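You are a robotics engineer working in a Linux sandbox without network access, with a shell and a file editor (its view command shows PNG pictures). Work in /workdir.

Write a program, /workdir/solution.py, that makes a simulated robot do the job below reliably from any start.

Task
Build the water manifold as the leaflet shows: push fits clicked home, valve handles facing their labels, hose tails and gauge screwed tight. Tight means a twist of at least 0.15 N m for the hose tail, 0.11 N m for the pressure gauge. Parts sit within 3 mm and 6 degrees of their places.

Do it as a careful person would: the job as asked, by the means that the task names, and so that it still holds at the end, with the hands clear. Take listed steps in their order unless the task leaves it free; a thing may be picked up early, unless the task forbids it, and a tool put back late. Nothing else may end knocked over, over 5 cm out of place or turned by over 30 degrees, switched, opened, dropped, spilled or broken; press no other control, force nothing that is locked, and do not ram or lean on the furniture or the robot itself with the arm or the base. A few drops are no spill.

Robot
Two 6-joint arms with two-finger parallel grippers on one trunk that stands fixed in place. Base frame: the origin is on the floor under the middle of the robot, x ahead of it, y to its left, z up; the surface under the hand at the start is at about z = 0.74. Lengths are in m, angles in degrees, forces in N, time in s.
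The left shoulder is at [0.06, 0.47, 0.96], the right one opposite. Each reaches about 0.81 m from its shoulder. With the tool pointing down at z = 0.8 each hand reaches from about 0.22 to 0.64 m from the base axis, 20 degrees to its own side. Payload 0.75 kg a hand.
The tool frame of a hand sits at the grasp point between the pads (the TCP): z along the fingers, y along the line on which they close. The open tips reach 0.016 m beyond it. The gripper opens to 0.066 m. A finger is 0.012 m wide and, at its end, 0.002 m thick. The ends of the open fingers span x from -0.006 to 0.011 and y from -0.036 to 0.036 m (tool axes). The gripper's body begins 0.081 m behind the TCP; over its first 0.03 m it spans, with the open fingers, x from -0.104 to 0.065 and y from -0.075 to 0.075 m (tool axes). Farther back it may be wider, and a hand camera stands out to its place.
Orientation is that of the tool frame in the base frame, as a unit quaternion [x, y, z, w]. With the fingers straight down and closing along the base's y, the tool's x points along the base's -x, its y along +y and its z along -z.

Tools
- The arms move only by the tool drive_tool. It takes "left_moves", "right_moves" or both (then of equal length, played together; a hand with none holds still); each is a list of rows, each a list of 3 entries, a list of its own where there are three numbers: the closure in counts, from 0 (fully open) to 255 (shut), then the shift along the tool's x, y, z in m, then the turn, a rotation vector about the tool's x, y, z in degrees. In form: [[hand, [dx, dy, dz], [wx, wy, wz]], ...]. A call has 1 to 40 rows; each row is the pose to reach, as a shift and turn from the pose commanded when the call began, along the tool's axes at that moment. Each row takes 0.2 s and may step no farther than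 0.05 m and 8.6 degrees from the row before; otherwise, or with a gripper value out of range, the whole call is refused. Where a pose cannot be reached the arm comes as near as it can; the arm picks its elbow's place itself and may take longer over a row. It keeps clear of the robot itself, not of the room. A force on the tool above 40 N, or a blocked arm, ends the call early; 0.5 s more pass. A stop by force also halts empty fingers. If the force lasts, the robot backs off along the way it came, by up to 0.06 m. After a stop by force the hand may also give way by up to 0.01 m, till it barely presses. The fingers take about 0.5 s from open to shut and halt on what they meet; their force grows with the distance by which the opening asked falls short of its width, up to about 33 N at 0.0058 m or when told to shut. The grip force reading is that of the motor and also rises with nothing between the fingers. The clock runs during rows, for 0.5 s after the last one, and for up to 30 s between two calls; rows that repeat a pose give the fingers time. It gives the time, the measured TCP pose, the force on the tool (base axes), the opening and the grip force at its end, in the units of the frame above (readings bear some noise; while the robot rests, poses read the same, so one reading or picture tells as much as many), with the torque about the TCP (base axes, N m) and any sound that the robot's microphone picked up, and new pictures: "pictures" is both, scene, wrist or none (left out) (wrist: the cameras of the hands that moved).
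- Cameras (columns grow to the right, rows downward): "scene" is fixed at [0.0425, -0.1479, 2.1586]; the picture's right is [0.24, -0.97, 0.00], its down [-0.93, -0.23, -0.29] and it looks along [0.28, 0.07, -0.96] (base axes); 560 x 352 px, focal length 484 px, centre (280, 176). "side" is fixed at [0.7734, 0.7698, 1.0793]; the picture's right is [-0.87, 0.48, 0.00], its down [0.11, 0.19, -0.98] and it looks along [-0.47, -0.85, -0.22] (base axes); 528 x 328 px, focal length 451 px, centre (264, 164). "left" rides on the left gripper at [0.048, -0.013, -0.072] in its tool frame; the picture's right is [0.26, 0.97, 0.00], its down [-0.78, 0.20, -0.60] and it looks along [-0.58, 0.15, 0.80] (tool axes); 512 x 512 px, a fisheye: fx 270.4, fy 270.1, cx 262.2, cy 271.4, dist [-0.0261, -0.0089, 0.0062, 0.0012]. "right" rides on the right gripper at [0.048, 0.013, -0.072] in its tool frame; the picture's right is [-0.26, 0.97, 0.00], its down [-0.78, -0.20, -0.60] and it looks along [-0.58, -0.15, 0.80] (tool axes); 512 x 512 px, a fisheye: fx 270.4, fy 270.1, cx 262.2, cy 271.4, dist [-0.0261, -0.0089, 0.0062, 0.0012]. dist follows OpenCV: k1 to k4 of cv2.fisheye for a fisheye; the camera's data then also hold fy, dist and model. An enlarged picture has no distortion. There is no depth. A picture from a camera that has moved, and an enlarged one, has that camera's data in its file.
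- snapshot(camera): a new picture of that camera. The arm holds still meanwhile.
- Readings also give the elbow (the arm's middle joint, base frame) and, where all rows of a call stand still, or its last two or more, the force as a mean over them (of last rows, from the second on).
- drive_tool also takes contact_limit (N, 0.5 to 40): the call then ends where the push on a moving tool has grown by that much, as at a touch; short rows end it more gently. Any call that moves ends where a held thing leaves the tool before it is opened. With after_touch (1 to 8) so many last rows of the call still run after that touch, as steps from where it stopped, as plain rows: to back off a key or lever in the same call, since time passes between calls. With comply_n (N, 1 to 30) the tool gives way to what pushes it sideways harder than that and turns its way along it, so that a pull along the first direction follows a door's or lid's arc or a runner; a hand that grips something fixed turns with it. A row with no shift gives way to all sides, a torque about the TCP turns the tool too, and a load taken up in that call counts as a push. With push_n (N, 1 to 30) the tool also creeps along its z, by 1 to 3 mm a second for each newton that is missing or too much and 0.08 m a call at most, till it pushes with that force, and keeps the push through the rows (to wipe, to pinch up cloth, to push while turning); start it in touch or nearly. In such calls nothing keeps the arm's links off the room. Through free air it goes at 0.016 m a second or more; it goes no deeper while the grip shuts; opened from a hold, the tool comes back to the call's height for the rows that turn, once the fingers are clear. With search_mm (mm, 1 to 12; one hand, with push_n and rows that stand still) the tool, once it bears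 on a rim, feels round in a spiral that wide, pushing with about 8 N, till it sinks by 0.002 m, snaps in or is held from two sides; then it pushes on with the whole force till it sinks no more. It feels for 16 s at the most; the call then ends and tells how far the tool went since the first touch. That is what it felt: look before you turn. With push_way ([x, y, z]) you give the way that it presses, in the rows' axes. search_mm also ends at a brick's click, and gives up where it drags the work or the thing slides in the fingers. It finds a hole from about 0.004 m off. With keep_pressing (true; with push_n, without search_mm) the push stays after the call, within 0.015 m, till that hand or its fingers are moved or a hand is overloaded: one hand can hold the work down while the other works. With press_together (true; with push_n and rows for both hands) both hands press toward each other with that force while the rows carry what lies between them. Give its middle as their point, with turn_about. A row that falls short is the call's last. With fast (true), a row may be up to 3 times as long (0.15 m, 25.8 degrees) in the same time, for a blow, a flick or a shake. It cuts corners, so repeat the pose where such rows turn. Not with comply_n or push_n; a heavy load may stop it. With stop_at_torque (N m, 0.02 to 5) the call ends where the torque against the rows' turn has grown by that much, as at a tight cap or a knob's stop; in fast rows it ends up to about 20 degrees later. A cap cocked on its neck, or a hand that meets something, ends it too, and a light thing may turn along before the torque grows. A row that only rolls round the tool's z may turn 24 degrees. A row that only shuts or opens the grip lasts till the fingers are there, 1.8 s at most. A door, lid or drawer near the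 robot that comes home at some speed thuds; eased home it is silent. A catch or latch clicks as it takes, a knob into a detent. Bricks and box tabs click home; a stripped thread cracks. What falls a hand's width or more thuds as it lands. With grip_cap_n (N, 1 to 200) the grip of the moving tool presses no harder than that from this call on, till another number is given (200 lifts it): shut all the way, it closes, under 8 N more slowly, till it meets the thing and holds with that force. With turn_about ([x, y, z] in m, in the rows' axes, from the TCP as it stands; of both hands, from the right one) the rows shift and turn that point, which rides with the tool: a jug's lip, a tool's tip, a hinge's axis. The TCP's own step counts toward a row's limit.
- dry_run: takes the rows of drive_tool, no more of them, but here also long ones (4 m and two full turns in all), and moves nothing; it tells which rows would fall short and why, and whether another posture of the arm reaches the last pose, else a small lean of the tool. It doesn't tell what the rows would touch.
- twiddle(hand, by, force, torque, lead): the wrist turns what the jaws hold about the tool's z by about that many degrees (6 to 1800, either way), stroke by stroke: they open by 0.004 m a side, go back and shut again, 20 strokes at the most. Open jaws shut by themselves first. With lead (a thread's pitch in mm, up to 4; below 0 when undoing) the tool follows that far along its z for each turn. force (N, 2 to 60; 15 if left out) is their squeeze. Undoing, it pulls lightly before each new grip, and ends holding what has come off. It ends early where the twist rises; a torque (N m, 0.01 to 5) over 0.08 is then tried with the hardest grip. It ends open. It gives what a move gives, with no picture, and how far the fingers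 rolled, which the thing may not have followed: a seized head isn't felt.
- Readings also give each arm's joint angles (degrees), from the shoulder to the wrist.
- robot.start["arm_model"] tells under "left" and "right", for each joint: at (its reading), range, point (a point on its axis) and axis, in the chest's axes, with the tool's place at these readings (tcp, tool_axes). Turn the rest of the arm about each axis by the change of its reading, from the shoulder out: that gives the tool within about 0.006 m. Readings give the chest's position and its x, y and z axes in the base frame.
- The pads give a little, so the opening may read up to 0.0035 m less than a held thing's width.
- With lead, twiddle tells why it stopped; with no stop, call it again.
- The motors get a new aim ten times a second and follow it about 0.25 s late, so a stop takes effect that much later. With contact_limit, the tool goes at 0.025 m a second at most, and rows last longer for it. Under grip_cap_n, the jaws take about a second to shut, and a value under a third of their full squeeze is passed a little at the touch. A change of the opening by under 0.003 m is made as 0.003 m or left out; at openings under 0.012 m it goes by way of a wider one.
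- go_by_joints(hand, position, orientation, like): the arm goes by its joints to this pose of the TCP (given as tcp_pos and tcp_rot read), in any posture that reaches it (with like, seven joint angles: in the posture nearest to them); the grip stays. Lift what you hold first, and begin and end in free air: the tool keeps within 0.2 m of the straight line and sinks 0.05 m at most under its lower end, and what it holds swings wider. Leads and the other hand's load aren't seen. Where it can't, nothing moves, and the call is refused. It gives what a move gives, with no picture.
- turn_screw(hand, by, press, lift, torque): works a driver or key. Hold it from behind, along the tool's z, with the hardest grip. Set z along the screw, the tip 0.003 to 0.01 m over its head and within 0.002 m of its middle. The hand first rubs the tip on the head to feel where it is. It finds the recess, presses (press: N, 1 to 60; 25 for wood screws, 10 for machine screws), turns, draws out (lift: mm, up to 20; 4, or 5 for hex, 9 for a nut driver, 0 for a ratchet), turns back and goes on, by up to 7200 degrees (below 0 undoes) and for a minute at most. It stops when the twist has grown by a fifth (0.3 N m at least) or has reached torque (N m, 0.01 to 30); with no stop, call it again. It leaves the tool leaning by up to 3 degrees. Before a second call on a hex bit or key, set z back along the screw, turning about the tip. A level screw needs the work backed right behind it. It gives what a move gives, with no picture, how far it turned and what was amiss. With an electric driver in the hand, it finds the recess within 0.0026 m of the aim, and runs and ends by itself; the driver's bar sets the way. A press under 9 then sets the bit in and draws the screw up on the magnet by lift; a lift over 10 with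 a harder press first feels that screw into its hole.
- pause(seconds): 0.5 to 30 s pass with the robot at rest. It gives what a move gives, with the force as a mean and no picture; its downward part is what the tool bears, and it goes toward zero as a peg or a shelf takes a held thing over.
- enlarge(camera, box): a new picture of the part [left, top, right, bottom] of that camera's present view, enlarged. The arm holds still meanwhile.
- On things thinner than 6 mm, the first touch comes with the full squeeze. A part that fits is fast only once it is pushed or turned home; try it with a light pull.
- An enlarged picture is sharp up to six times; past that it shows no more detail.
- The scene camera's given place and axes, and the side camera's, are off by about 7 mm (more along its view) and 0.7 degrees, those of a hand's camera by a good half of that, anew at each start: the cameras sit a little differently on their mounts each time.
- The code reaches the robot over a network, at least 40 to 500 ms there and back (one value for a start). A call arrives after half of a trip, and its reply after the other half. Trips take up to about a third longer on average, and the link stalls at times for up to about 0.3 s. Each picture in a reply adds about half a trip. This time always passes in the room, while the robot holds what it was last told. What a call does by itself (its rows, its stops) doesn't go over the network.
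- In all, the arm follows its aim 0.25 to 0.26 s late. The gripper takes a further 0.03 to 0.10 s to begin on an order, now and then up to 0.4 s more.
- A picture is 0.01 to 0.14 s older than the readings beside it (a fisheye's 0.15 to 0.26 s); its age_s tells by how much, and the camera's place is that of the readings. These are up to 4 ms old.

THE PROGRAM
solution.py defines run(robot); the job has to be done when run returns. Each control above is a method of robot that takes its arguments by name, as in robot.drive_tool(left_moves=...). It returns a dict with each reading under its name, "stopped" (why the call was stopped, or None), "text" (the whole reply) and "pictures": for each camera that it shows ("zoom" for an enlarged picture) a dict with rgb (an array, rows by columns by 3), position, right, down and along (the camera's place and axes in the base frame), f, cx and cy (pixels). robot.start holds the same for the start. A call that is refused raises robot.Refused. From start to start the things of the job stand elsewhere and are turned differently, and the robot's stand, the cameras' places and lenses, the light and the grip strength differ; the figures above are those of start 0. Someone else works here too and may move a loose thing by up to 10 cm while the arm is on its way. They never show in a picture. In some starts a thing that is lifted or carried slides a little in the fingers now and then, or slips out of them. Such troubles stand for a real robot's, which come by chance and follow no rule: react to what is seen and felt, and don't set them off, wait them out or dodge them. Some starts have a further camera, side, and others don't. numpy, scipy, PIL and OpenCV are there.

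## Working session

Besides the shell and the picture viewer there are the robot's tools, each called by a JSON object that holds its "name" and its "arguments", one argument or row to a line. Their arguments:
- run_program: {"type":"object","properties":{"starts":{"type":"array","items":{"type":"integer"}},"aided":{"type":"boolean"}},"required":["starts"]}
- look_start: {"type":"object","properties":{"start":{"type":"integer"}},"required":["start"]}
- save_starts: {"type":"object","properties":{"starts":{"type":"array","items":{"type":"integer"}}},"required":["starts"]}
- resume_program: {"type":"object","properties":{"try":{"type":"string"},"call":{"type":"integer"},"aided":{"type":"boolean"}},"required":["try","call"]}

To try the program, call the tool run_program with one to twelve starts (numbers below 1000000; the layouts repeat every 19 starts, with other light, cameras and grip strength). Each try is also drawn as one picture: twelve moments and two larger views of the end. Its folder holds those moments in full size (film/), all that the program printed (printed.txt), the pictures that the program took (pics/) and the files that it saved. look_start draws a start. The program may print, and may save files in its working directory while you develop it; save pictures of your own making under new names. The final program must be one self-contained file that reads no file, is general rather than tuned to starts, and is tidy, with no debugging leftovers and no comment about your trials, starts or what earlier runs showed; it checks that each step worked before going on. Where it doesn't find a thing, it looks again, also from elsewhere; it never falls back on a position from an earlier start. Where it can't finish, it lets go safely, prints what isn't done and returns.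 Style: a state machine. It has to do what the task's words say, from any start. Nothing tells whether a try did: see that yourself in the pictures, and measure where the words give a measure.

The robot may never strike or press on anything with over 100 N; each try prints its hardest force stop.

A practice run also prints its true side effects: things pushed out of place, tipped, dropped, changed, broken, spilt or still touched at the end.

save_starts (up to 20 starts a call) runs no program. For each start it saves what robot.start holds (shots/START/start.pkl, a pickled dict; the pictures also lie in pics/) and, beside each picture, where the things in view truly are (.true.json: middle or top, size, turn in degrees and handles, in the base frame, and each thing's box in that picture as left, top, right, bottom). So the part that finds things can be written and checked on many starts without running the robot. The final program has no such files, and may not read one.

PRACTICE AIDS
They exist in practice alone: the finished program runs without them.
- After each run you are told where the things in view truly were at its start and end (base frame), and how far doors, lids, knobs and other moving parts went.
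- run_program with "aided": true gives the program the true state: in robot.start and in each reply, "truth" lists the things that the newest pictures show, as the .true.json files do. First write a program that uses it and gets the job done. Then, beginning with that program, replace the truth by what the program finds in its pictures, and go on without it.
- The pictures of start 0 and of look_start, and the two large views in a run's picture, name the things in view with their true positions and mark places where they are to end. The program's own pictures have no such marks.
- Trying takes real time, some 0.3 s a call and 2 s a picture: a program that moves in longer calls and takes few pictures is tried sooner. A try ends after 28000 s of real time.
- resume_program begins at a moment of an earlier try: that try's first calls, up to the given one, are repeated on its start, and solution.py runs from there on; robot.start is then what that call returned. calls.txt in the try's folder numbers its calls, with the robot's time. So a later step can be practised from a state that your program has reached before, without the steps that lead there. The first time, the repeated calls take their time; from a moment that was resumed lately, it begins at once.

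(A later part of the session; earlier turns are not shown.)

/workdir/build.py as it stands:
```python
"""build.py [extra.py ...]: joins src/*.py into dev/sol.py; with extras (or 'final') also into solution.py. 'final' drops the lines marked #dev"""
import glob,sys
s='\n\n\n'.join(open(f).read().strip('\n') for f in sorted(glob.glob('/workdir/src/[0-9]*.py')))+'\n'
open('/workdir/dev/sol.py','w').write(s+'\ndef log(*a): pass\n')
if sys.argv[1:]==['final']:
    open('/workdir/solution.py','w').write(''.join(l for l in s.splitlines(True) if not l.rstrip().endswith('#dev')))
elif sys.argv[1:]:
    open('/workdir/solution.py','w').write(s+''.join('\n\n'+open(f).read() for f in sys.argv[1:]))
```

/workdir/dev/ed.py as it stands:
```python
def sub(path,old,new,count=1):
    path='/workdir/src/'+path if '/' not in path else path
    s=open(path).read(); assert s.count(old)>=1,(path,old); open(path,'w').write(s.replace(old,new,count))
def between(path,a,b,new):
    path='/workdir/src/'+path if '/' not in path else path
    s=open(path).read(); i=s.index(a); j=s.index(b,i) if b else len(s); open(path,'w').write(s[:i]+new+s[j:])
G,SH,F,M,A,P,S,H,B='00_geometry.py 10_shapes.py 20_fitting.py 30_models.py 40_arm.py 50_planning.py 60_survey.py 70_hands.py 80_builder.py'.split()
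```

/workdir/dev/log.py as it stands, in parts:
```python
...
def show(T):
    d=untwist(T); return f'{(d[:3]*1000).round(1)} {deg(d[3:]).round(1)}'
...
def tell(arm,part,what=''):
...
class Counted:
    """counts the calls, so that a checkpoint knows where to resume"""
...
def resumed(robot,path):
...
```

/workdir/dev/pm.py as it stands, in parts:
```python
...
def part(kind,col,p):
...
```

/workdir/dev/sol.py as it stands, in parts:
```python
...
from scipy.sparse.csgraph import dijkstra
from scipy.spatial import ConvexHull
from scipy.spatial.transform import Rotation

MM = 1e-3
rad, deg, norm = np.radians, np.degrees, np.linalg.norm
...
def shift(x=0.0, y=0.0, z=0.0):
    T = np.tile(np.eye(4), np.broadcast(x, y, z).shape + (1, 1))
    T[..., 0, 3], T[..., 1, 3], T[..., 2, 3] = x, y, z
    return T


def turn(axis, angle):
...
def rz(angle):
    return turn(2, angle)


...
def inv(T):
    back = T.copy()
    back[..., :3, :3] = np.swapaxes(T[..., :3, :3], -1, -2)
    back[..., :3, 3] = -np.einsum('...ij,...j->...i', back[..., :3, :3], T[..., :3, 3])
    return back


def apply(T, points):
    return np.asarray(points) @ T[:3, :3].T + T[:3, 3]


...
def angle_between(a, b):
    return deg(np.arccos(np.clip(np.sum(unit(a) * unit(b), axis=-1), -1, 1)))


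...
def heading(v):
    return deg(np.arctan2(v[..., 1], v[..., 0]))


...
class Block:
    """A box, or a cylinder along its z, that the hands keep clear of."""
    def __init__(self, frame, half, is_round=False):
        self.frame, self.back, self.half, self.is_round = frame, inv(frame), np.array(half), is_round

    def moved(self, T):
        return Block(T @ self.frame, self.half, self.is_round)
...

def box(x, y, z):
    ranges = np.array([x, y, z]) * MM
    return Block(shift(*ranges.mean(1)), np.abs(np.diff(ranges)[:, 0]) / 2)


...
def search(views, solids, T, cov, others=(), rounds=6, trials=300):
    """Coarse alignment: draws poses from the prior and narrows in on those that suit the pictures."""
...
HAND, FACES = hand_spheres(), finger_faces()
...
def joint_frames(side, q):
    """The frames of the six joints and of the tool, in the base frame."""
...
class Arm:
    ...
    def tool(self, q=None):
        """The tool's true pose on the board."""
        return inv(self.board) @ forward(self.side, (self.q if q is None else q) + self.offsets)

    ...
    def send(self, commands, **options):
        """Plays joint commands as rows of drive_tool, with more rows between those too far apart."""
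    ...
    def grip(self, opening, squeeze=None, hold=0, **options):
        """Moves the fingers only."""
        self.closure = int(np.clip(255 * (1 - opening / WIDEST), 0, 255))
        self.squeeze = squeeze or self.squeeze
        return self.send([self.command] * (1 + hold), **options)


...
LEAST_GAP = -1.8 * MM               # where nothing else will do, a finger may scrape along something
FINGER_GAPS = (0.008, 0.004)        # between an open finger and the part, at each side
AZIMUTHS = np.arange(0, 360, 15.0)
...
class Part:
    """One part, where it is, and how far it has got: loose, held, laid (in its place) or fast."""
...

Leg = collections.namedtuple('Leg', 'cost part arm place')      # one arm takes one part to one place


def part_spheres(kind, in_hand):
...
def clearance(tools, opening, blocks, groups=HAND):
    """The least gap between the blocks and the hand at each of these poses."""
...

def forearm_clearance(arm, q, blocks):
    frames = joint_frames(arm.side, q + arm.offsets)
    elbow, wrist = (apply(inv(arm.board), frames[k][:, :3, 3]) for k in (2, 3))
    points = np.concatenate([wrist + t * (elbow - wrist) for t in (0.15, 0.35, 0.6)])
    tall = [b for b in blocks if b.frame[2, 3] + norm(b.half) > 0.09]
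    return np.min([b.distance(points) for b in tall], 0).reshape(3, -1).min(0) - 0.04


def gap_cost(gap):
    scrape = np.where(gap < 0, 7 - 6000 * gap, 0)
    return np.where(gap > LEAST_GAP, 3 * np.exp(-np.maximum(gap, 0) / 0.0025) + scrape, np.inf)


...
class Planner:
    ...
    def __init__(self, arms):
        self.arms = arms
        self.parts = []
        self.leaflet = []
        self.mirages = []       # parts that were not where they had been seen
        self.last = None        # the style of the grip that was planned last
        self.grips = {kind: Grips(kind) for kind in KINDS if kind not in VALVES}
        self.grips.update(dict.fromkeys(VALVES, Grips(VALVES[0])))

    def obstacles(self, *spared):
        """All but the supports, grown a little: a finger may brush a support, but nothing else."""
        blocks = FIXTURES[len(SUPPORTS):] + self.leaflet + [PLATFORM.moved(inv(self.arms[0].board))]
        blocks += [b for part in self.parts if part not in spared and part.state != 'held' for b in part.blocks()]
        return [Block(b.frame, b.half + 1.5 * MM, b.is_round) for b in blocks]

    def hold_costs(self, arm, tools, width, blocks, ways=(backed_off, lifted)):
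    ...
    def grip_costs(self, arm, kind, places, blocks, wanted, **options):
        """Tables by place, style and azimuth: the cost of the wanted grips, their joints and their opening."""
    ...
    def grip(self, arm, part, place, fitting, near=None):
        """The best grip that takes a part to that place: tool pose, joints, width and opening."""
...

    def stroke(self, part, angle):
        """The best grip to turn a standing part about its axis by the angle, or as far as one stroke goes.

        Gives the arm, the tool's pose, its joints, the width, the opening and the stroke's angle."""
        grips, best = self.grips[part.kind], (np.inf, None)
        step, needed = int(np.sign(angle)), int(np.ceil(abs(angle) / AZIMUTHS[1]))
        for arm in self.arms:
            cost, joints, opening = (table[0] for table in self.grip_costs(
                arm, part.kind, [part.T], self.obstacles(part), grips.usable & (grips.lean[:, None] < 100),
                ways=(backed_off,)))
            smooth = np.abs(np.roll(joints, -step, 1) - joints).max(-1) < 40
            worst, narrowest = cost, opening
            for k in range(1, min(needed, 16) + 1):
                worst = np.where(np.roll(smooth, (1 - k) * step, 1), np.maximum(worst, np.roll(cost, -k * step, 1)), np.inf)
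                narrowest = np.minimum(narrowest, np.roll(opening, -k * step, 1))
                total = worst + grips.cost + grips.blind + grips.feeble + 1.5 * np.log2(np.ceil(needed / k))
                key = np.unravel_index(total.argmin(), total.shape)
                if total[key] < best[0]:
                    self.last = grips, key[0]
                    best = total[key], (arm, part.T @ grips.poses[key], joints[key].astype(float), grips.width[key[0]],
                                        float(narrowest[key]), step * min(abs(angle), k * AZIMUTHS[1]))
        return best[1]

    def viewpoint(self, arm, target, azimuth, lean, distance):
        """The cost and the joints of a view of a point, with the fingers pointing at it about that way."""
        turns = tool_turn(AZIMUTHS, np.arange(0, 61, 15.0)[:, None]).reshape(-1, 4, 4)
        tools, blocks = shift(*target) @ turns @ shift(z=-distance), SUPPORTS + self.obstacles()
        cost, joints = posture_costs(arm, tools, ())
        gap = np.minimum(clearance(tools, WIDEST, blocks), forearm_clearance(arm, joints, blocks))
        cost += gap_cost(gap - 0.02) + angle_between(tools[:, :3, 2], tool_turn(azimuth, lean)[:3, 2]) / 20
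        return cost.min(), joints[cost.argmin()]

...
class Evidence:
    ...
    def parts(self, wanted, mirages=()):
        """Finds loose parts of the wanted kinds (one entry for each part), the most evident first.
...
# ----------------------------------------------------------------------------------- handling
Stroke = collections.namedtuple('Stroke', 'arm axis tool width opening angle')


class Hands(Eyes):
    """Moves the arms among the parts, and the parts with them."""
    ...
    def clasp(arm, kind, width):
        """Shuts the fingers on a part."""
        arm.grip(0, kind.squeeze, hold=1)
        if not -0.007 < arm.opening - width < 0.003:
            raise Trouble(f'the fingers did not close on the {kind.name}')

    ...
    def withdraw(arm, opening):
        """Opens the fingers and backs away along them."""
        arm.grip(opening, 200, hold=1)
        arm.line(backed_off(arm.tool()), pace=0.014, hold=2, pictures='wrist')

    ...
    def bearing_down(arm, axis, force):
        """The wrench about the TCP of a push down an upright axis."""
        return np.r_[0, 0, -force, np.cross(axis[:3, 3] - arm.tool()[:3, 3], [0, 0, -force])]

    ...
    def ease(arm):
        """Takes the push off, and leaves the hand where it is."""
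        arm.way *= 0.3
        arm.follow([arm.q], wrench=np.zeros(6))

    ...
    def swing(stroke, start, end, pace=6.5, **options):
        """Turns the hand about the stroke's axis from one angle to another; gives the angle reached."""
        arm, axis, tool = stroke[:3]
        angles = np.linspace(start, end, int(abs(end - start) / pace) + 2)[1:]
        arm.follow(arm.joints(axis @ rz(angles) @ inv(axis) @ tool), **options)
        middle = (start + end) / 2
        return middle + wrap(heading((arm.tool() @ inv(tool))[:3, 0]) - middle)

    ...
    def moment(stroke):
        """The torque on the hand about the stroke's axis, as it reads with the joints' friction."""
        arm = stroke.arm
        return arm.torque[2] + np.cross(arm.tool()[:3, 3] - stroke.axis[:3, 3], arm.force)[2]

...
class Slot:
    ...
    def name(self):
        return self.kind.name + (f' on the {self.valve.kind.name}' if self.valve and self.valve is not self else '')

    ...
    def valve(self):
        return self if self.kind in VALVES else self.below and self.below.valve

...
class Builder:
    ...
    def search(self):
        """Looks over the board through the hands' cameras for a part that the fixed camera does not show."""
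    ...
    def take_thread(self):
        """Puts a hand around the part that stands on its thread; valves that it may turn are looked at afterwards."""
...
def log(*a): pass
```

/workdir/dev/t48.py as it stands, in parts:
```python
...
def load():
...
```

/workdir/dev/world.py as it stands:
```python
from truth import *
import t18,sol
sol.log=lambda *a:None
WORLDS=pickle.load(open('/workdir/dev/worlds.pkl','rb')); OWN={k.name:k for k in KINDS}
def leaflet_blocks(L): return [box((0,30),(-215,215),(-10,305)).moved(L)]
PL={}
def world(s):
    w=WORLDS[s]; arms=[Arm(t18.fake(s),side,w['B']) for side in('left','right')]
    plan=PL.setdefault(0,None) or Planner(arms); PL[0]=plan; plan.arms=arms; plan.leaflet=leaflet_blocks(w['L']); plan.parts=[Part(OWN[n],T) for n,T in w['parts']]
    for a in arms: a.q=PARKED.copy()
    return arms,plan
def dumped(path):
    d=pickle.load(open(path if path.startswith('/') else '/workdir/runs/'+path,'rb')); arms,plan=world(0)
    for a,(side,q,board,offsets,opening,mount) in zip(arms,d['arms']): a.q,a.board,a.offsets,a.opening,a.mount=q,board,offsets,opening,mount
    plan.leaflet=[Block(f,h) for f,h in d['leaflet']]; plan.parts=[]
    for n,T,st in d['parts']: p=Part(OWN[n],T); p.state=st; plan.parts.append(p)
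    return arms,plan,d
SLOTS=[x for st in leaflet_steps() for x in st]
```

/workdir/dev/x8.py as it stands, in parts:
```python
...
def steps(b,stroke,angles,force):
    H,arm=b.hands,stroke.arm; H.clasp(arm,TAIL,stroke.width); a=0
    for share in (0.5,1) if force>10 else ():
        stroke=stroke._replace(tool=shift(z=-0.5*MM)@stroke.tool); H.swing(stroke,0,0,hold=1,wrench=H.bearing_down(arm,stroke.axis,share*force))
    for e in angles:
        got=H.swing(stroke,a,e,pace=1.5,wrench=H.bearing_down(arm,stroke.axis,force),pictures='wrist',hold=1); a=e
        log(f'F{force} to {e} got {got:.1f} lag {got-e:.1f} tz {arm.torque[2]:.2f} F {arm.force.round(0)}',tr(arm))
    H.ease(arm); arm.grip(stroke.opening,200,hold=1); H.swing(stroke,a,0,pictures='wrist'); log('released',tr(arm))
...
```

View /workdir/runs/034_start5030/film.png

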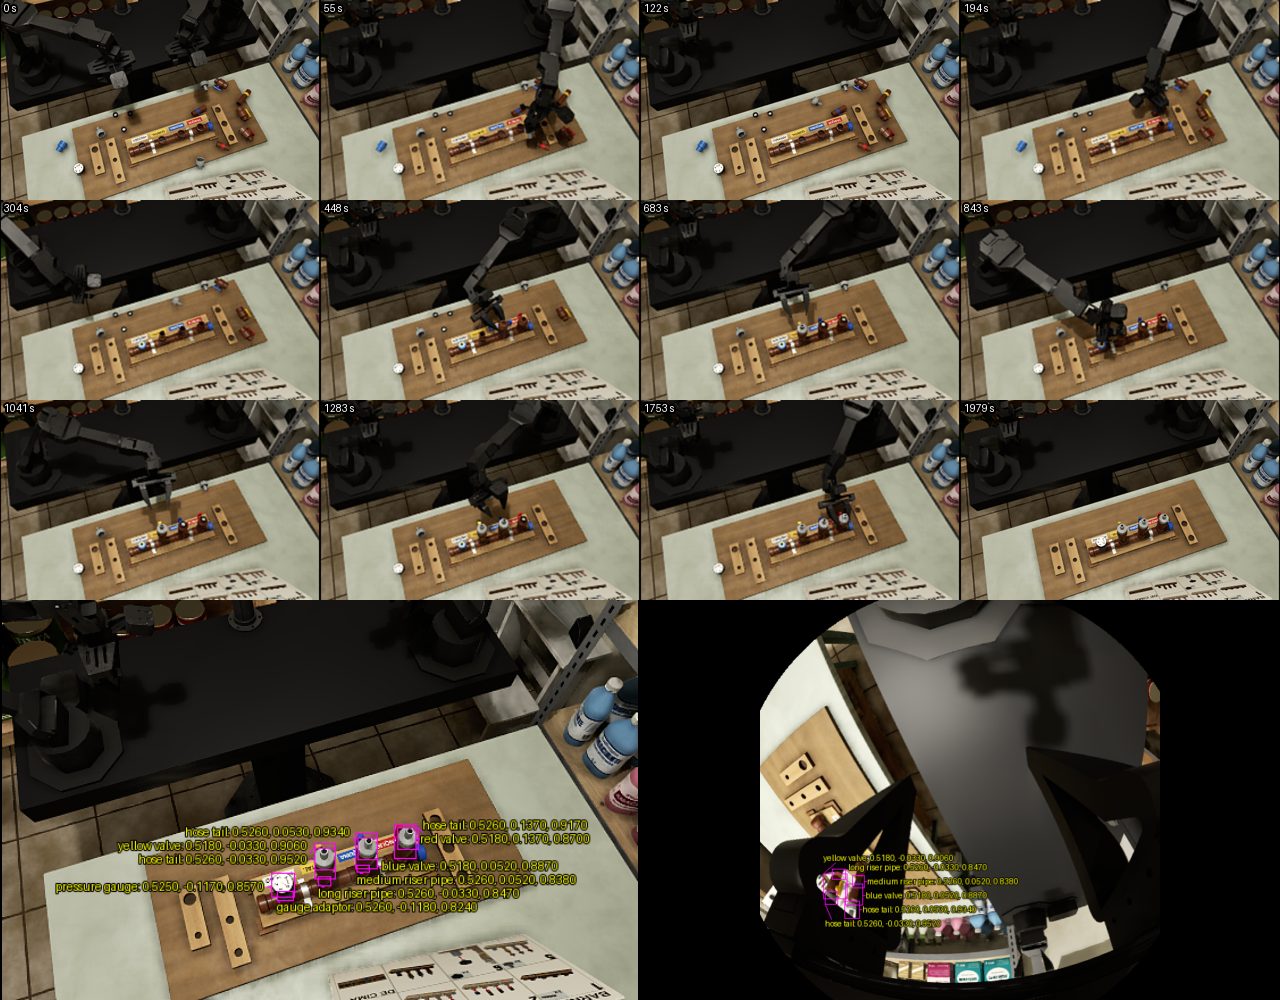

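```bash
cd /workdir && cat > dev/t69.py <<'EOF'
import re,glob,sys,numpy as np
rows=[]
for d in sorted(glob.glob('/workdir/runs/03[023]_start*')):
    cur=None
    for l in open(d+'/log.txt'):
        if '## take_thread' in l: cur=dict(name=d[-4:]+('G' if 'gauge' in l else l.split()[-2][0]),s=[],free=[]); rows.append(cur)
        elif '## check_tight' in l: cur=None
        elif cur is not None:
            m=re.search(r'reach miss .* lean (\S+) (\[.*\])',l)
            if m: cur['lean']=float(m[1]); cur['q']=re.sub(r'[. ]+',' ',m[2])
            m=re.search(r'stroke (\w+)',l)
            if m: cur['arm']=m[1][0]
            m=re.search(r'turned (\S+) of (\S+) F(\d+) (\w+) tz (\S+) (\S+) Fz (\S+) (\S+)',l)
            if m: turn=(-float(m[1]),-float(m[2]),int(m[3]),float(m[7]),float(m[8]))
            m=re.search(r'twist (\S+) idle (\S+)',l)
            if m:
                tw=float(m[1])
                if turn[2]>=20 and np.isfinite(tw): cur['s'].append((tw,)+turn)
                elif np.isfinite(tw): cur['free'].append((tw,float(m[2])))
for r in sorted(rows,key=lambda r:(r['name'][-1]=='G',r.get('lean',0))):
    if r['free']: print(r['name'],r['arm'],int(r['lean']),f"free {np.mean(r['free'],0)[0]:.2f} idle {np.mean(r['free'],0)[1]:.2f} |",' '.join(f"{s[0]:.2f}@{s[5]:.0f}"+('*' if s[2]>30 else '') for s in r['s']))
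EOF
python dev/t69.py; python - <<'EOF'
import json,glob
f=sorted(glob.glob('/workdir/shots/0/pics/*scene*.true.json')+glob.glob('/workdir/shots/0/*scene*.true.json'))
print(f); print(str(json.load(open(f[0])))[:700])
EOF
```

```text
3046r l 0 free 0.02 idle -0.03 | 0.23@17 0.19@15
3048r l 0 free 0.03 idle -0.02 | 0.26@16 0.20@12
3050r l 0 free -0.01 idle -0.04 | 0.20@12 0.16@10 0.22@21
3045r l 15 free 0.01 idle -0.03 | 0.15@14 0.17@9 0.21@17 0.19@14
art0y r 30 free -0.00 idle -0.06 | 0.23@13 0.20@15
art0r l 30 free 0.00 idle -0.07 | 0.10@13 0.13@13 0.15@14 0.17@14
3040r l 30 free -0.00 idle -0.05 | 0.17@13 0.23@11 0.23@14
3041r l 30 free 0.04 idle -0.05 | 0.20@12 0.22@14
3042y r 30 free 0.01 idle -0.06 | 0.20@14 0.25@15
3042r l 30 free 0.01 idle -0.07 | 0.23@13 0.16@12 0.06@10 0.09@10 0.16@13 0.16@14
3045b l 30 free -0.01 idle -0.06 | 0.19@12 0.10@13 0.10@14 0.23@14
3046b l 30 free 0.01 idle -0.05 | 0.18@13 0.14@13 0.24@12
3050b l 30 free 0.04 idle -0.05 | 0.13@12 0.27@14 0.25@14
3052y r 30 free -0.00 idle -0.07 | 0.03@15 0.20@15 0.18@15
3053r l 30 free 0.05 idle -0.03 | 0.21@12 0.29@13
3055r l 30 free 0.02 idle -0.06 | 0.15@12 0.24@13 0.26@16
3057r l 30 free 0.04 idle -0.05 | 0.25@14 0.15@11 0.23@15
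3058r l 30 free 0.02 idle -0.04 | 0.19@12 0.22@14
3053r l 30 free 0.04 idle -0.03 | 0.21@14
art0b l 40 free 0.03 idle -0.06 | 0.19@12 0.21@14
3040y r 40 free 0.01 idle -0.08 | 0.20@14 0.21@15
3040b l 40 free 0.01 idle -0.07 | 0.14@15 0.17@13 0.12@12 0.14@13 0.14@16 0.26@15 0.19@13
3041y r 40 free 0.00 idle -0.08 | 0.13@14 0.19@15 0.00@13 0.16@14 0.09@15 0.09@14 0.26@12
3041b l 40 free 0.04 idle -0.06 | 0.19@13 0.24@13
3042b l 40 free 0.05 idle -0.04 | 0.05@13 0.18@13 0.23@13
3045y l 40 free 0.03 idle -0.06 | 0.19@14 0.20@12
3046y l 40 free 0.01 idle -0.08 | 0.20@14 0.20@14
3048y r 40 free 0.01 idle -0.06 | 0.21@13 0.20@15
3048b l 40 free 0.05 idle -0.07 | 0.21@14 0.24@13
3050y l 40 free 0.03 idle -0.05 | 0.17@14 0.15@13 0.24@13 0.17@14
3052r l 40 free 0.03 idle -0.07 | 0.18@13 0.17@13 0.12@13 0.24@14
3053y r 40 free 0.02 idle -0.07 | 0.14@13 0.14@13 0.21@14 0.23@14
3053b l 40 free 0.02 idle -0.06 | 0.13@12 0.18@13 0.14@14 0.23@13
3055y r 40 free 0.04 idle -0.04 | 0.20@13 0.14@12 0.21@14
3055b l 40 free 0.01 idle -0.08 | 0.28@15 0.12@12 0.22@14
3057y r 40 free 0.01 idle -0.05 | 0.21@15 0.12@14 0.21@14
3057b l 40 free 0.03 idle -0.06 | 0.09@12 0.14@13 0.14@12 0.21@14 0.21@12
3058y r 40 free 0.01 idle -0.07 | 0.16@13 0.19@12 0.22@13
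3058b l 40 free 0.02 idle -0.06 | 0.24@14 0.18@14
3053y r 40 free 0.01 idle -0.08 | 
3053b l 40 free -0.02 idle -0.07 | 0.12@14
3052b r 66 free 0.05 idle -0.09 | 0.16@15 0.25@16 0.20@19
art0G r 30 free -0.04 idle -0.06 | 0.26@12 0.28@13
3040G r 30 free 0.02 idle -0.03 | 0.28@11 0.30@12
3041G r 30 free 0.02 idle -0.04 | 0.26@10 0.27@12
3042G r 30 free -0.01 idle -0.06 | 0.29@13 0.28@13
3045G r 30 free 0.02 idle -0.06 | 0.20@12 0.23@12
3048G r 30 free -0.00 idle -0.05 | 0.27@12 0.31@13
3050G r 30 free -0.00 idle -0.04 | 0.27@11 0.25@11
3052G r 30 free -0.00 idle -0.05 | 0.32@12 0.32@12
3053G r 30 free 0.02 idle -0.05 | 0.23@11* 0.27@13 0.22@11
3055G r 30 free 0.02 idle -0.02 | 0.23@10 0.24@11
3057G r 30 free -0.02 idle -0.07 | 0.22@11 0.24@11
3058G r 30 free -0.03 idle -0.07 | 0.23@11 0.23@9
3053G r 30 free 0.02 idle -0.05 | 0.25@10 0.25@12
3046G r 40 free 0.03 idle -0.04 | 0.29@11 0.25@10
['/workdir/shots/0/pics/000_scene.true.json']
{'time_s': 0.0, 'things': [{'name': 'strainer washer', 'centre': [0.349, -0.437, 0.761], 'size': [0.024, 0.024, 0.018], 'yaw': 147.0, 'tilt': 0, 'foot_top_z': [0.752, 0.77], 'box': [396, 237, 404, 246]}, {'name': 'strainer washer', 'centre': [0.567, -0.247, 0.761], 'size': [0.024, 0.024, 0.018], 'yaw': 163.0, 'tilt': 0, 'foot_top_z': [0.752, 0.77], 'box': [347, 154, 355, 162]}, {'name': 'strainer washer', 'centre': [0.363, -0.345, 0.761], 'size': [0.024, 0.024, 0.018], 'yaw': -136.0, 'tilt': 0, 'foot_top_z': [0.752, 0.77]}, {'name': 'short riser pipe', 'centre': [0.345, 0.218, 0.765], 'size': [0.025, 0.025, 0.055], 'yaw': -24.0, 'tilt': 90, 'foot_top_z': [0.748, 0.781], 'box': [176, 182, 195
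```

```bash
cd /workdir && cp runs/032_start3053/ck11.pkl dev/ck_3053_end.pkl && cat > dev/exp_twist.py <<'EOF'
def run(robot):
    robot=Counted(robot); b=resumed(robot,'/workdir/dev/ck_3053_end.pkl'); H=b.hands
    try:
      for slot in b.steps[3][:2]:
        b.slot=slot; part=slot.part; b.take_thread(); st=b.stroke; arm=st.arm
        for force in (2,27,45,60,2,27,45,60):
            H.clasp(arm,part.kind,st.width); s=st
            for share in (0.5,1) if force>10 else ():
                s=s._replace(tool=shift(z=-0.5*MM)@s.tool); H.swing(s,0,0,hold=1,wrench=H.bearing_down(arm,s.axis,share*force))
            out=[]; a=0
            for k in range(5):
                t=H.swing(s,a,a-2.5,pace=0.5,wrench=H.bearing_down(arm,s.axis,force)); a-=2.5
                out.append(f'{t:.1f}:{H.moment(s):.2f}@{arm.force[2]:.0f}')
                if arm.reply['stopped']: break
            sag=show(inv(s.axis@rz(t))@arm.tool()@inv(st.tool)@s.axis)
            arm.send([arm.command],pictures='wrist'); tell(arm,part,'loaded')
            H.ease(arm); arm.grip(st.opening,200,hold=1); idle=[]
            for k in range(5):
                H.swing(st,a,a+2.5,pace=0.5); a+=2.5; idle.append(H.moment(st))
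            log('EXP',force,' '.join(out),'idle',np.round(idle,2),sag)
        H.withdraw(arm,st.opening)
    except Exception: log(traceback.format_exc())
EOF
python build.py dev/log.py dev/exp_twist.py
```

```text
(no output)
```

{"name": "resume_program", "arguments": {
  "try": "032_start3053",
  "call": 954,
  "aided": true
}}

```text
start 3053: the program ran to its end; ended at 2075 s after 265 calls; force stops 1, the hardest at 40 N; side effects: none; picture: runs/035_start3053/film.png
truly, at the start (base frame, m): strainer washer middle [0.411, -0.163, 0.761], turned -179.0 degrees; strainer washer middle [0.398, -0.351, 0.761], turned 53.0 degrees; strainer washer middle [0.669, -0.157, 0.751], turned -106.0 degrees; short riser pipe middle [0.342, -0.017, 0.764], turned -107.0 degrees; red valve middle [0.588, 0.404, 0.768], turned 151.0 degrees; hose tail middle [0.699, 0.186, 0.755], turned -101.0 degrees; medium riser pipe middle [0.347, 0.086, 0.764], turned -84.0 degrees; blue valve middle [0.483, 0.402, 0.768], turned 156.0 degrees; hose tail middle [0.368, 0.122, 0.767], turned -105.0 degrees; long riser pipe middle [0.398, 0.217, 0.765], turned 18.0 degrees; yellow valve middle [0.427, 0.29, 0.772], turned 116.0 degrees; hose tail middle [0.596, -0.196, 0.767], turned -143.0 degrees; gauge adaptor middle [0.337, -0.141, 0.768], turned 9.0 degrees; pressure gauge middle [0.505, -0.386, 0.77], turned -42.0 degrees; manifold pipe middle [0.515, 0.01, 0.786], turned -90.0 degrees; manifold work board middle [0.495, 0.01, 0.752], turned -90.0 degrees
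truly, at the end (base frame, m): strainer washer middle [0.525, 0.139, 0.901], turned -152.0 degrees; strainer washer middle [0.524, 0.058, 0.918], turned -109.0 degrees; strainer washer middle [0.526, -0.033, 0.936], turned 99.0 degrees; short riser pipe middle [0.526, 0.139, 0.829], turned -170.0 degrees; red valve middle [0.517, 0.139, 0.871], turned -91.0 degrees; hose tail middle [0.525, 0.139, 0.917], turned -104.0 degrees; medium riser pipe middle [0.526, 0.054, 0.838], turned -165.0 degrees; blue valve middle [0.524, 0.063, 0.888], turned -172.0 degrees; hose tail middle [0.524, 0.057, 0.935], turned 9.0 degrees; long riser pipe middle [0.526, -0.031, 0.847], turned -136.0 degrees; yellow valve middle [0.524, -0.024, 0.906], turned -173.0 degrees; hose tail middle [0.525, -0.033, 0.953], turned 24.0 degrees; gauge adaptor middle [0.526, -0.116, 0.824], turned -102.0 degrees; pressure gauge middle [0.527, -0.116, 0.857], turned 150.0 degrees; manifold pipe middle [0.514, 0.011, 0.786], turned -90.0 degrees; manifold work board middle [0.494, 0.011, 0.752], turned -90.0 degrees
```

```bash
cd /workdir && grep -E "EXP|loaded|STOP|reach miss|Trace|Error" runs/035_start3053/log.txt | sed -E 's/\| washer \[[^]]*\] y-?[0-9]+ t[0-9]+//; s/mine.*//; s/ +/ /g' | cut -c1-200
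```

```text
1645.6 reach miss [-0.3 -0.2 -0.8] lean 40.0 [ 32. 48. 45. 38. 69. -66.]
1657.3 truth loaded | valve [ 3. -41. 165.] y-9 t1 | tail [ 11. -42. 212.] y189 t1 
1669.2 EXP 2 -2.1:0.19@-0 -4.4:0.25@1 -6.8:0.26@0 -9.4:0.24@0 -11.5:0.27@-0 idle [-0.07 -0.11 -0.1 -0.13 -0.09] [0.3 0.9 0.9] [-0.2 -0.6 -0. ]
1683.1 truth loaded | valve [ 4. -41. 165.] y-19 t1 | tail [ 11. -44. 212.] y179 t1 
1694.7 EXP 27 -2.0:0.27@13 -3.9:0.28@13 -6.7:0.36@13 -9.1:0.26@14 -11.6:0.29@13 idle [-0.09 -0.07 -0.1 0.01 -0.05] [-0.2 -1.5 -0.8] [-0.6 -1. -0. ]
1709.1 truth loaded | valve [ 4. -39. 166.] y-28 t3 | tail [ 9. -45. 212.] y170 t3 
1722.3 EXP 45 -1.2:0.28@20 -3.4:0.26@20 -6.0:0.29@19 -8.3:0.26@18 -10.8:0.32@18 idle [-0.07 -0.12 -0.13 -0.1 -0.11] [-1.1 -2.5 -1.5] [-1.1 -1.8 -0. ]
1736.6 truth loaded | valve [ 4. -38. 166.] y-41 t4 | tail [ 8. -46. 212.] y157 t4 
1748.8 EXP 60 -0.4:0.28@18 -2.6:0.32@19 -5.2:0.29@18 -7.7:0.26@18 -10.1:0.36@19 idle [-0.08 -0.07 -0.1 -0.13 -0.1 ] [ -1.5 -4.5 -10.9] [-2.5 -1.9 -0. ]
1760.5 truth loaded | valve [ 6. -36. 166.] y-51 t1 | tail [ 11. -43. 212.] y146 t1 
1772.1 EXP 2 -1.7:0.15@0 -4.1:0.28@1 -6.6:0.26@1 -9.0:0.25@0 -11.5:0.26@0 idle [ 0.06 -0.13 -0.11 -0.01 -0.12] [-0.6 1.6 -0.3] [-0.2 -0.5 -0. ]
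1786.0 truth loaded | valve [ 7. -35. 166.] y-62 t1 | tail [ 10. -43. 212.] y134 t1 
1797.9 EXP 27 -1.5:0.30@13 -3.7:0.27@13 -6.4:0.26@12 -8.7:0.27@14 -11.4:0.25@13 idle [-0.16 -0.08 0.04 -0.1 -0.12] [-1. -0.5 -0.8] [-0.4 -1. -0. ]
1811.8 truth loaded | valve [ 8. -35. 166.] y-73 t2 | tail [ 9. -44. 212.] y124 t2 
1824.1 EXP 45 -1.2:0.25@19 -3.3:0.26@19 -6.0:0.24@18 -8.4:0.25@19 -10.9:0.29@18 idle [-0.08 -0.07 -0.07 -0.03 -0.12] [-1.4 -1.2 -0.9] [-1.1 -1.6 -0. ]
1838.5 truth loaded | valve [ 10. -36. 166.] y-83 t4 | tail [ 9. -47. 212.] y114 t4 
1851.1 EXP 60 -0.9:0.27@18 -2.9:0.30@17 -5.2:0.31@19 -7.6:0.35@18 -9.9:0.34@18 idle [-0. -0.13 -0.09 -0.12 -0.08] [ -1.6 -5.5 -12. ] [-2.7 -2. -0. ]
1865.6 reach miss [0.6 0.7 0.1] lean 40.0 [ 53. 50. 45. -40. 73. 81.]
1877.8 truth loaded | valve [ 4. 44. 147.] y-10 t0 | tail [ 12. 42. 194.] y172 t0 
1889.6 EXP 2 -2.1:0.30@1 -4.2:0.28@-1 -6.9:0.28@1 -9.4:0.25@0 -12.1:0.24@0 idle [-0.05 -0.08 -0.08 -0.07 -0.04] [-0.6 -1.3 -0.1] [-0.9 -0.1 -0. ]
1904.0 truth loaded | valve [ 4. 46. 147.] y-16 t1 | tail [ 11. 44. 194.] y165 t1 
1915.8 EXP 27 -1.6:0.23@13 -4.2:0.17@14 -6.4:0.19@14 -8.7:0.28@13 -11.4:0.28@13 idle [-0.06 -0.05 -0.14 -0.08 -0.1 ] [ 0.1 0.1 -1.6] [-1.1 0.6 0. ]
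1930.5 truth loaded | valve [ 4. 48. 147.] y-27 t3 | tail [ 8. 45. 194.] y155 t3 
1942.3 EXP 45 -1.1:0.27@15 -3.3:0.28@16 -5.5:0.26@14 -8.0:0.27@14 -10.5:0.32@14 idle [-0.07 -0.05 -0.11 -0.08 -0.05] [-3.3 0.1 -8.8] [-1.9 1.3 0. ]
1956.7 truth loaded | valve [ 4. 49. 147.] y-40 t4 | tail [ 8. 45. 194.] y142 t4 
1968.9 EXP 60 -0.6:0.22@17 -2.6:0.27@17 -5.2:0.28@17 -7.6:0.29@19 -10.2:0.21@17 idle [-0.05 -0.11 -0.09 -0.06 -0.08] [-4.1 1.1 -9. ] [-2.9 1.9 0. ]
1980.6 truth loaded | valve [ 7. 50. 147.] y-50 t2 | tail [ 12. 45. 194.] y131 t2 
1992.6 EXP 2 -2.2:0.19@1 -4.1:0.24@-0 -6.8:0.16@0 -9.3:0.24@0 -11.7:0.23@-1 idle [-0.07 -0.04 -0.04 -0.08 -0.08] [ 0.7 1.9 -2.2] [-0.4 0.4 0. ]
2007.0 truth loaded | valve [ 8. 50. 147.] y-61 t1 | tail [ 11. 44. 194.] y119 t1 
2018.9 EXP 27 -1.5:0.23@14 -4.0:0.26@12 -6.5:0.26@14 -8.9:0.28@14 -11.2:0.19@13 idle [-0.08 -0.06 -0.1 -0.1 -0.1 ] [0.2 1.2 0.7] [-1.3 0.3 0. ]
2033.1 truth loaded | valve [ 9. 51. 147.] y-72 t1 | tail [ 11. 44. 194.] y109 t1 
2045.2 EXP 45 -1.3:0.24@20 -3.5:0.24@20 -6.1:0.27@21 -8.5:0.30@20 -11.2:0.26@20 idle [-0.08 -0.09 -0.18 -0.09 -0.08] [-0.8 0.9 0. ] [-1.7 1. 0. ]
2049.1 STOP stopped in row 3 (left hand): the force on the tool passed its limit at 40 N (the readings are from after the stop); the commanded pose is now the measured one
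2059.8 truth loaded | valve [ 9. 52. 147.] y-81 t3 | tail [ 8. 45. 194.] y99 t3 
2071.8 EXP 60 -1.2:0.23@22 -3.2:0.32@22 -5.4:0.27@20 -7.8:0.27@21 -10.2:0.30@20 idle [-0.07 -0.03 -0.01 -0.07 -0.08] [-4.9 0.9 -9.7] [-2.4 1.8 0. ]
```

```bash
cd /workdir && cp -r src src_v34 && cat > /tmp/e4.py <<'EOF'
from ed import *
sub(G,"from scipy.spatial import ConvexHull\n","from scipy.spatial import ConvexHull\nfrom scipy.spatial.distance import cdist\n")
sub(SH,"""        self.frame, self.back, self.half, self.is_round = frame, inv(frame), np.array(half), is_round
""","""        self.frame, self.back, self.half, self.is_round = frame, inv(frame), np.array(half), is_round
        self.top = frame[2, 3] + norm(half)
""")
sub(SH,"""def box(x, y, z):""",'''class Balls:
    """Some spheres that the hands keep clear of."""

    def __init__(self, centres, radii):
        self.centres, self.radii, self.top = centres, radii, (centres[:, 2] + radii).max()

    def distance(self, points):
        return (cdist(points, self.centres) - self.radii).min(1)


def box(x, y, z):''')
between(P,"def forearm_clearance","def gap_cost",'''def forearm_points(arm, q, shares=(0.15, 0.35, 0.6)):
    frames = joint_frames(arm.side, q + arm.offsets)
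    elbow, wrist = (apply(inv(arm.board), frames[k][:, :3, 3]) for k in (2, 3))
    return np.concatenate([wrist + share * (elbow - wrist) for share in shares])


def forearm_clearance(arm, q, blocks):
    points = forearm_points(arm, q)
    return np.min([b.distance(points) for b in blocks if b.top > 0.09], 0).reshape(3, -1).min(0) - FOREARM_RADIUS


def arm_balls(arm, q, opening):
    """A hand and its forearm, for the other arm to keep clear of."""
    tool, forearm = arm.tool(q), forearm_points(arm, q[None], np.linspace(0, 1, 11))
    hand = [Balls(apply(tool, group[:, :3] + np.outer(group[:, 4], (0, opening / 2, 0))), group[:, 3] + ARM_GAP)
            for group in HAND]
    return hand + [Balls(forearm, FOREARM_RADIUS + 3 * ARM_GAP)]


''')
sub(P,"""FINGER_GAPS = (""","""ARM_GAP = 0.01                      # between the two hands
FOREARM_RADIUS = 0.04
FINGER_GAPS = (""")
sub(P,"""        self.last = None        # the style""","""        self.holding = {}       # the arm that holds a valve still, and the room that it takes
        self.last = None        # the style""")
sub(P,"""        return [Block(b.frame, b.half + 1.5 * MM, b.is_round) for b in blocks]
""","""        return sum(self.holding.values(), [Block(b.frame, b.half + 1.5 * MM, b.is_round) for b in blocks])
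""")
between(P,"    def stroke(self","    def viewpoint",'''    def strokes(self, part, angle):
        """Grips to turn a standing part about its axis by the angle, or as far as one stroke goes.

        Gives the best one of each free arm from each side, by rising cost."""
        grips, best = self.grips[part.kind], {}
        step, needed = int(np.sign(angle)), int(np.ceil(abs(angle) / AZIMUTHS[1]))
        for arm in (arm for arm in self.arms if arm not in self.holding):
            cost, joints, opening = (table[0] for table in self.grip_costs(
                arm, part.kind, [part.T], self.obstacles(part), grips.usable & (grips.lean[:, None] < 100),
                ways=(backed_off,)))
            smooth = np.abs(np.roll(joints, -step, 1) - joints).max(-1) < 40
            worst, narrowest = cost, opening
            for k in range(1, min(needed, 16) + 1):
                worst = np.where(np.roll(smooth, (1 - k) * step, 1), np.maximum(worst, np.roll(cost, -k * step, 1)), np.inf)
                narrowest = np.minimum(narrowest, np.roll(opening, -k * step, 1))
                total = worst + grips.cost + grips.blind + grips.feeble + 1.5 * np.log2(np.ceil(needed / k))
                for key in zip(total.argmin(0), range(len(AZIMUTHS))):
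                    if total[key] < best.get((arm, key[1]), [np.inf])[0]:
                        best[arm, key[1]] = Stroke(
                            total[key], key[0], arm, part.T, part.T @ grips.poses[key], joints[key].astype(float),
                            grips.width[key[0]], float(narrowest[key]), step * min(abs(angle), k * AZIMUTHS[1]))
        return sorted(best.values(), key=lambda stroke: stroke.cost)

    def hold(self, valve, part, angle):
        """The best grip on a valve that leaves the other hand a stroke on the part on it, or None."""
        best = np.inf, None
        for hold in self.strokes(valve, 1):
            if hold.cost < best[0]:
                self.holding = {hold.arm: arm_balls(hold.arm, hold.q, hold.opening)}
                for stroke in self.strokes(part, angle)[:1]:
                    best = min(best, (hold.cost + stroke.cost, hold), key=lambda option: option[0])
        self.holding = {}
        return best[1]

''')
sub(P,"""Leg = collections.namedtuple('Leg', 'cost part arm place')      # one arm takes one part to one place
""","""Leg = collections.namedtuple('Leg', 'cost part arm place')      # one arm takes one part to one place
Stroke = collections.namedtuple('Stroke', 'cost style arm axis tool q width opening angle')     # it turns one there
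""")
sub(H,"""Stroke = collections.namedtuple('Stroke', 'arm axis tool width opening angle')


""","")
EOF
PYTHONPATH=dev python /tmp/e4.py && python build.py && cat > dev/t70.py <<'EOF'
from world import *
import time
arms,plan=world(0)
for bx,by in ((0.515,0.01),(0.465,-0.04),(0.465,0.06),(0.515,0.11),(0.515,-0.09),(0.535,0.0)):
    for a in arms: a.board=shift(bx,by,0.74); a.offsets=np.zeros(6)
    plan.parts=[]
    for s in SLOTS[:10]:
        s.part=Part(s.kind,s.goal); s.part.state='fast'; plan.parts.append(s.part)
    for s in SLOTS[10:13]:
        s.part=Part(s.kind,s.goal); s.part.state='fast'; plan.parts.append(s.part)
        t=time.process_time(); h=plan.hold(s.valve.part,s.part,-15); t=time.process_time()-t
        if h is None: print(bx,by,s.name[-12:],None,[(x.arm.side[0],round(float(x.cost),1)) for x in plan.strokes(s.valve.part,1)]); continue
        plan.holding={h.arm:arm_balls(h.arm,h.q,h.opening)}; st=plan.strokes(s.part,-15)[0]; gap=clearance(st.tool[None],st.opening,plan.holding[h.arm])[0]; plan.holding={}
        d=lambda x:f"{x.arm.side[0]} c{x.cost:.1f} az{heading(x.tool[:3,2]):.0f} lean{angle_between(x.tool[:3,2],[0,0,-1]):.0f} z{(x.tool[2,3]-s.valve.goal[2,3])*1000:.0f} {'camup' if x.tool[2,0]>0 else ''} {x.q.round()}"
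        print(bx,by,s.name[-12:-6],d(h),'|',d(st),f'gap {gap*1000+10:.0f} {t:.1f}s')
EOF
cd dev && OMP_NUM_THREADS=1 timeout 560 python t70.py | sed -E 's/\. +/ /g; s/ +/ /g'
```

```text
0.515 0.01 yellow l c1.0 az-15 lean85 z35 [ 59 53 70 -115 49 130.] | r c3.8 az90 lean40 z75 [ 33 46 48 36 66 -66.] gap 13 1.3s
0.515 0.01 e blue r c1.6 az0 lean75 z37 [ 63 67 39 -81 60 99.] | l c8.4 az-90 lean50 z97 [ 29 41 62 51 60 -81.] gap 19 0.7s
0.515 0.01 he red l c3.4 az-105 lean85 z12 [ 15 63 63 86 87 -126.] | r c24.3 az45 lean66 z95 [ 55 57 45 -36 16 39.] gap 40 1.2s
0.465 -0.04 yellow r c3.6 az105 lean66 z12 [ 24 45 77 73 71 -118.] | l c1.5 az-15 lean58 z71 [ 64 51 50 -57 50 75.] gap 14 1.1s
0.465 -0.04 e blue r c1.0 az0 lean75 z35 [ 65 51 72 -90 61 119.] | l c8.1 az-90 lean50 z97 [ 36 37 68 51 52 -78.] gap 19 0.8s
0.465 -0.04 he red l c2.9 az-120 lean66 z8 [ 24 59 58 66 85 -117.] | r c2.5 az30 lean50 z72 [ 60 49 56 -40 36 54.] gap 21 1.5s
0.465 0.06 yellow r c2.2 az30 lean95 z35 [ 58 47 91 33 -59 -21.] | l c1.9 az-45 lean30 z76 [48 34 66 -2 50 4.] gap 18 1.0s
0.465 0.06 e blue valve None [('l', 1.0), ('l', 1.1), ('l', 2.2), ('l', 2.7), ('l', 2.7), ('l', 3.1), ('l', 3.2), ('l', 3.7), ('l', 3.7), ('l', 4.0), ('l', 4.0), ('l', 4.0), ('l', 4.1), ('l', 4.6)]
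0.465 0.06 he red valve None [('l', 1.1), ('l', 1.3), ('l', 2.0), ('l', 2.2), ('l', 2.2), ('l', 2.4), ('l', 2.6), ('l', 2.9), ('l', 3.1), ('l', 3.2), ('l', 3.2), ('l', 3.5), ('l', 3.7), ('l', 3.8), ('l', 4.1), ('l', 4.1), ('l', 4.5)]
0.515 0.11 yellow r c1.0 az15 lean75 z35 [ 60 57 55 -91 43 106.] | l c8.1 az-75 lean50 z97 [ 30 31 76 50 45 -72.] gap 19 0.7s
0.515 0.11 e blue valve None [('l', 1.0), ('l', 1.1), ('l', 2.2), ('l', 3.0), ('l', 3.0), ('l', 3.6), ('l', 3.6), ('l', 3.9), ('l', 4.3), ('l', 4.3), ('l', 4.7), ('l', 4.8), ('l', 4.8)]
0.515 0.11 he red valve None [('l', 1.1), ('l', 1.4), ('l', 2.0), ('l', 2.3), ('l', 2.6), ('l', 2.6), ('l', 2.9), ('l', 3.0), ('l', 3.1), ('l', 3.2), ('l', 3.2), ('l', 3.4), ('l', 3.8), ('l', 3.8), ('l', 4.1), ('l', 4.1), ('l', 4.2)]
0.515 -0.09 yellow r c5.7 az90 lean66 z12 [ 17 42 84 79 63 -119.] | l c3.1 az-30 lean66 z72 [ 59 61 34 -53 34 61.] gap 14 0.6s
0.515 -0.09 e blue l c1.3 az-15 lean75 z37 [ 59 54 64 -98 43 115.] | r c10.0 az90 lean40 z94 camup [ 31 43 54 37 65 111.] gap 26 0.7s
0.515 -0.09 he red l c4.2 az-90 lean85 z14 [ 26 59 71 103 67 -132.] | r c1.6 az15 lean66 z71 [ 58 49 65 -81 39 99.] gap 21 0.8s
0.535 0.0 yellow l c1.4 az-15 lean85 z36 [ 58 57 63 -113 47 126.] | r c3.4 az90 lean40 z75 [ 31 50 40 36 70 -65.] gap 13 0.8s
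0.535 0.0 e blue r c1.6 az0 lean75 z38 [ 61 66 40 -82 58 99.] | l c11.2 az-90 lean66 z95 [ 26 46 63 72 60 -98.] gap 11 0.5s
0.535 0.0 he red valve None [('l', 1.0), ('l', 1.1), ('l', 2.0), ('l', 3.4), ('l', 4.2)]
```

```bash
cd /workdir && cp -r src src_pair && cp src_v34/* src/ && grep CHECKPOINT runs/032_start3046/log.txt | tail -5 && cp runs/032_start3046/ck13.pkl dev/ck_3046_end.pkl && cat > dev/exp_twist.py <<'EOF'
def run(robot):
    robot=Counted(robot); b=resumed(robot,'/workdir/dev/ck_3046_end.pkl'); H=b.hands
    try:
      for slot in b.steps[3][2:]:
        b.slot=slot; part=slot.part; b.take_thread(); st=b.stroke; arm=st.arm
        for force in (2,27,2,27,9,36,2,27):
            base=[]; a=0
            for k in range(6):
                H.swing(st,a,a-1.5,pace=0.5); a-=1.5; base.append(H.moment(st))
            idle=[]
            for k in range(6):
                H.swing(st,a,a+1.5,pace=0.5); a+=1.5; idle.append(H.moment(st))
            H.clasp(arm,part.kind,st.width); s=st
            for share in (0.5,1) if force>10 else ():
                s=s._replace(tool=shift(z=-0.5*MM)@s.tool); H.swing(s,0,0,hold=1,wrench=H.bearing_down(arm,s.axis,share*force))
            out=[]; a=0
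            for k in range(9):
                t=H.swing(s,a,a-1.5,pace=0.5,wrench=H.bearing_down(arm,s.axis,force)); a-=1.5
                out.append(H.moment(s))
                if arm.reply['stopped']: break
            F=arm.force.round()
            arm.send([arm.command],pictures='wrist'); tell(arm,part,'loaded')
            H.ease(arm); arm.grip(st.opening,200,hold=1); H.swing(st,a,0)
            log('EXP',force,F,round(t,1),np.round(out,2),'mean',np.mean(out[3:]).round(3),'base',np.mean(base).round(3),np.std(base).round(3),'idle',np.mean(idle).round(3))
        H.withdraw(arm,st.opening)
    except Exception: log(traceback.format_exc())
EOF
python build.py dev/log.py dev/exp_twist.py
```

```text
1201.9 CHECKPOINT 13 call 731
1417.6 CHECKPOINT 11 call 851
1439.5 CHECKPOINT 12 call 868
1444.0 CHECKPOINT 13 call 872
1448.0 CHECKPOINT 14 call 876
```

{"name": "resume_program", "arguments": {
  "try": "032_start3046",
  "call": 872,
  "aided": true
}}

```text
start 3046: the program ran to its end; ended at 1749 s after 225 calls; force stops 0; side effects: none; picture: runs/036_start3046/film.png
truly, at the start (base frame, m): strainer washer middle [0.446, -0.309, 0.749], turned -172.0 degrees; strainer washer middle [0.42, -0.007, 0.761], turned 112.0 degrees; strainer washer middle [0.403, -0.052, 0.761], turned -9.0 degrees; short riser pipe middle [0.45, 0.492, 0.764], turned 27.0 degrees; red valve middle [0.546, 0.508, 0.768], turned 16.0 degrees; hose tail middle [0.412, 0.313, 0.767], turned -101.0 degrees; medium riser pipe middle [0.57, 0.424, 0.765], turned -98.0 degrees; blue valve middle [0.367, 0.261, 0.768], turned 117.0 degrees; hose tail middle [0.352, 0.347, 0.767], turned -130.0 degrees; long riser pipe middle [0.634, 0.492, 0.764],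 turned -176.0 degrees; yellow valve middle [0.623, 0.296, 0.768], turned 48.0 degrees; hose tail middle [0.357, 0.021, 0.767], turned 121.0 degrees; gauge adaptor middle [0.607, -0.063, 0.769], turned 138.0 degrees; pressure gauge middle [0.589, -0.198, 0.77], turned 37.0 degrees; manifold pipe middle [0.515, 0.11, 0.786], turned -90.0 degrees; manifold work board middle [0.495, 0.11, 0.752], turned -90.0 degrees
truly, at the end (base frame, m): strainer washer middle [0.526, 0.069, 0.936], turned -39.0 degrees; strainer washer middle [0.526, 0.237, 0.901], turned 53.0 degrees; strainer washer middle [0.527, 0.153, 0.918], turned -19.0 degrees; short riser pipe middle [0.526, 0.238, 0.829], turned 90.0 degrees; red valve middle [0.526, 0.246, 0.87], turned -176.0 degrees; hose tail middle [0.526, 0.153, 0.934], turned 116.0 degrees; medium riser pipe middle [0.526, 0.153, 0.838], turned 168.0 degrees; blue valve middle [0.518, 0.153, 0.887], turned -90.0 degrees; hose tail middle [0.526, 0.238, 0.917], turned -15.0 degrees; long riser pipe middle [0.526, 0.068, 0.847], turned 165.0 degrees; yellow valve middle [0.518, 0.068, 0.905], turned -89.0 degrees; hose tail middle [0.526, 0.068, 0.952], turned -177.0 degrees; gauge adaptor middle [0.526, -0.017, 0.824], turned 154.0 degrees; pressure gauge middle [0.526, -0.017, 0.856], turned -67.0 degrees; manifold pipe middle [0.514, 0.111, 0.786], turned -90.0 degrees; manifold work board middle [0.495, 0.11, 0.752], turned -90.0 degrees
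```

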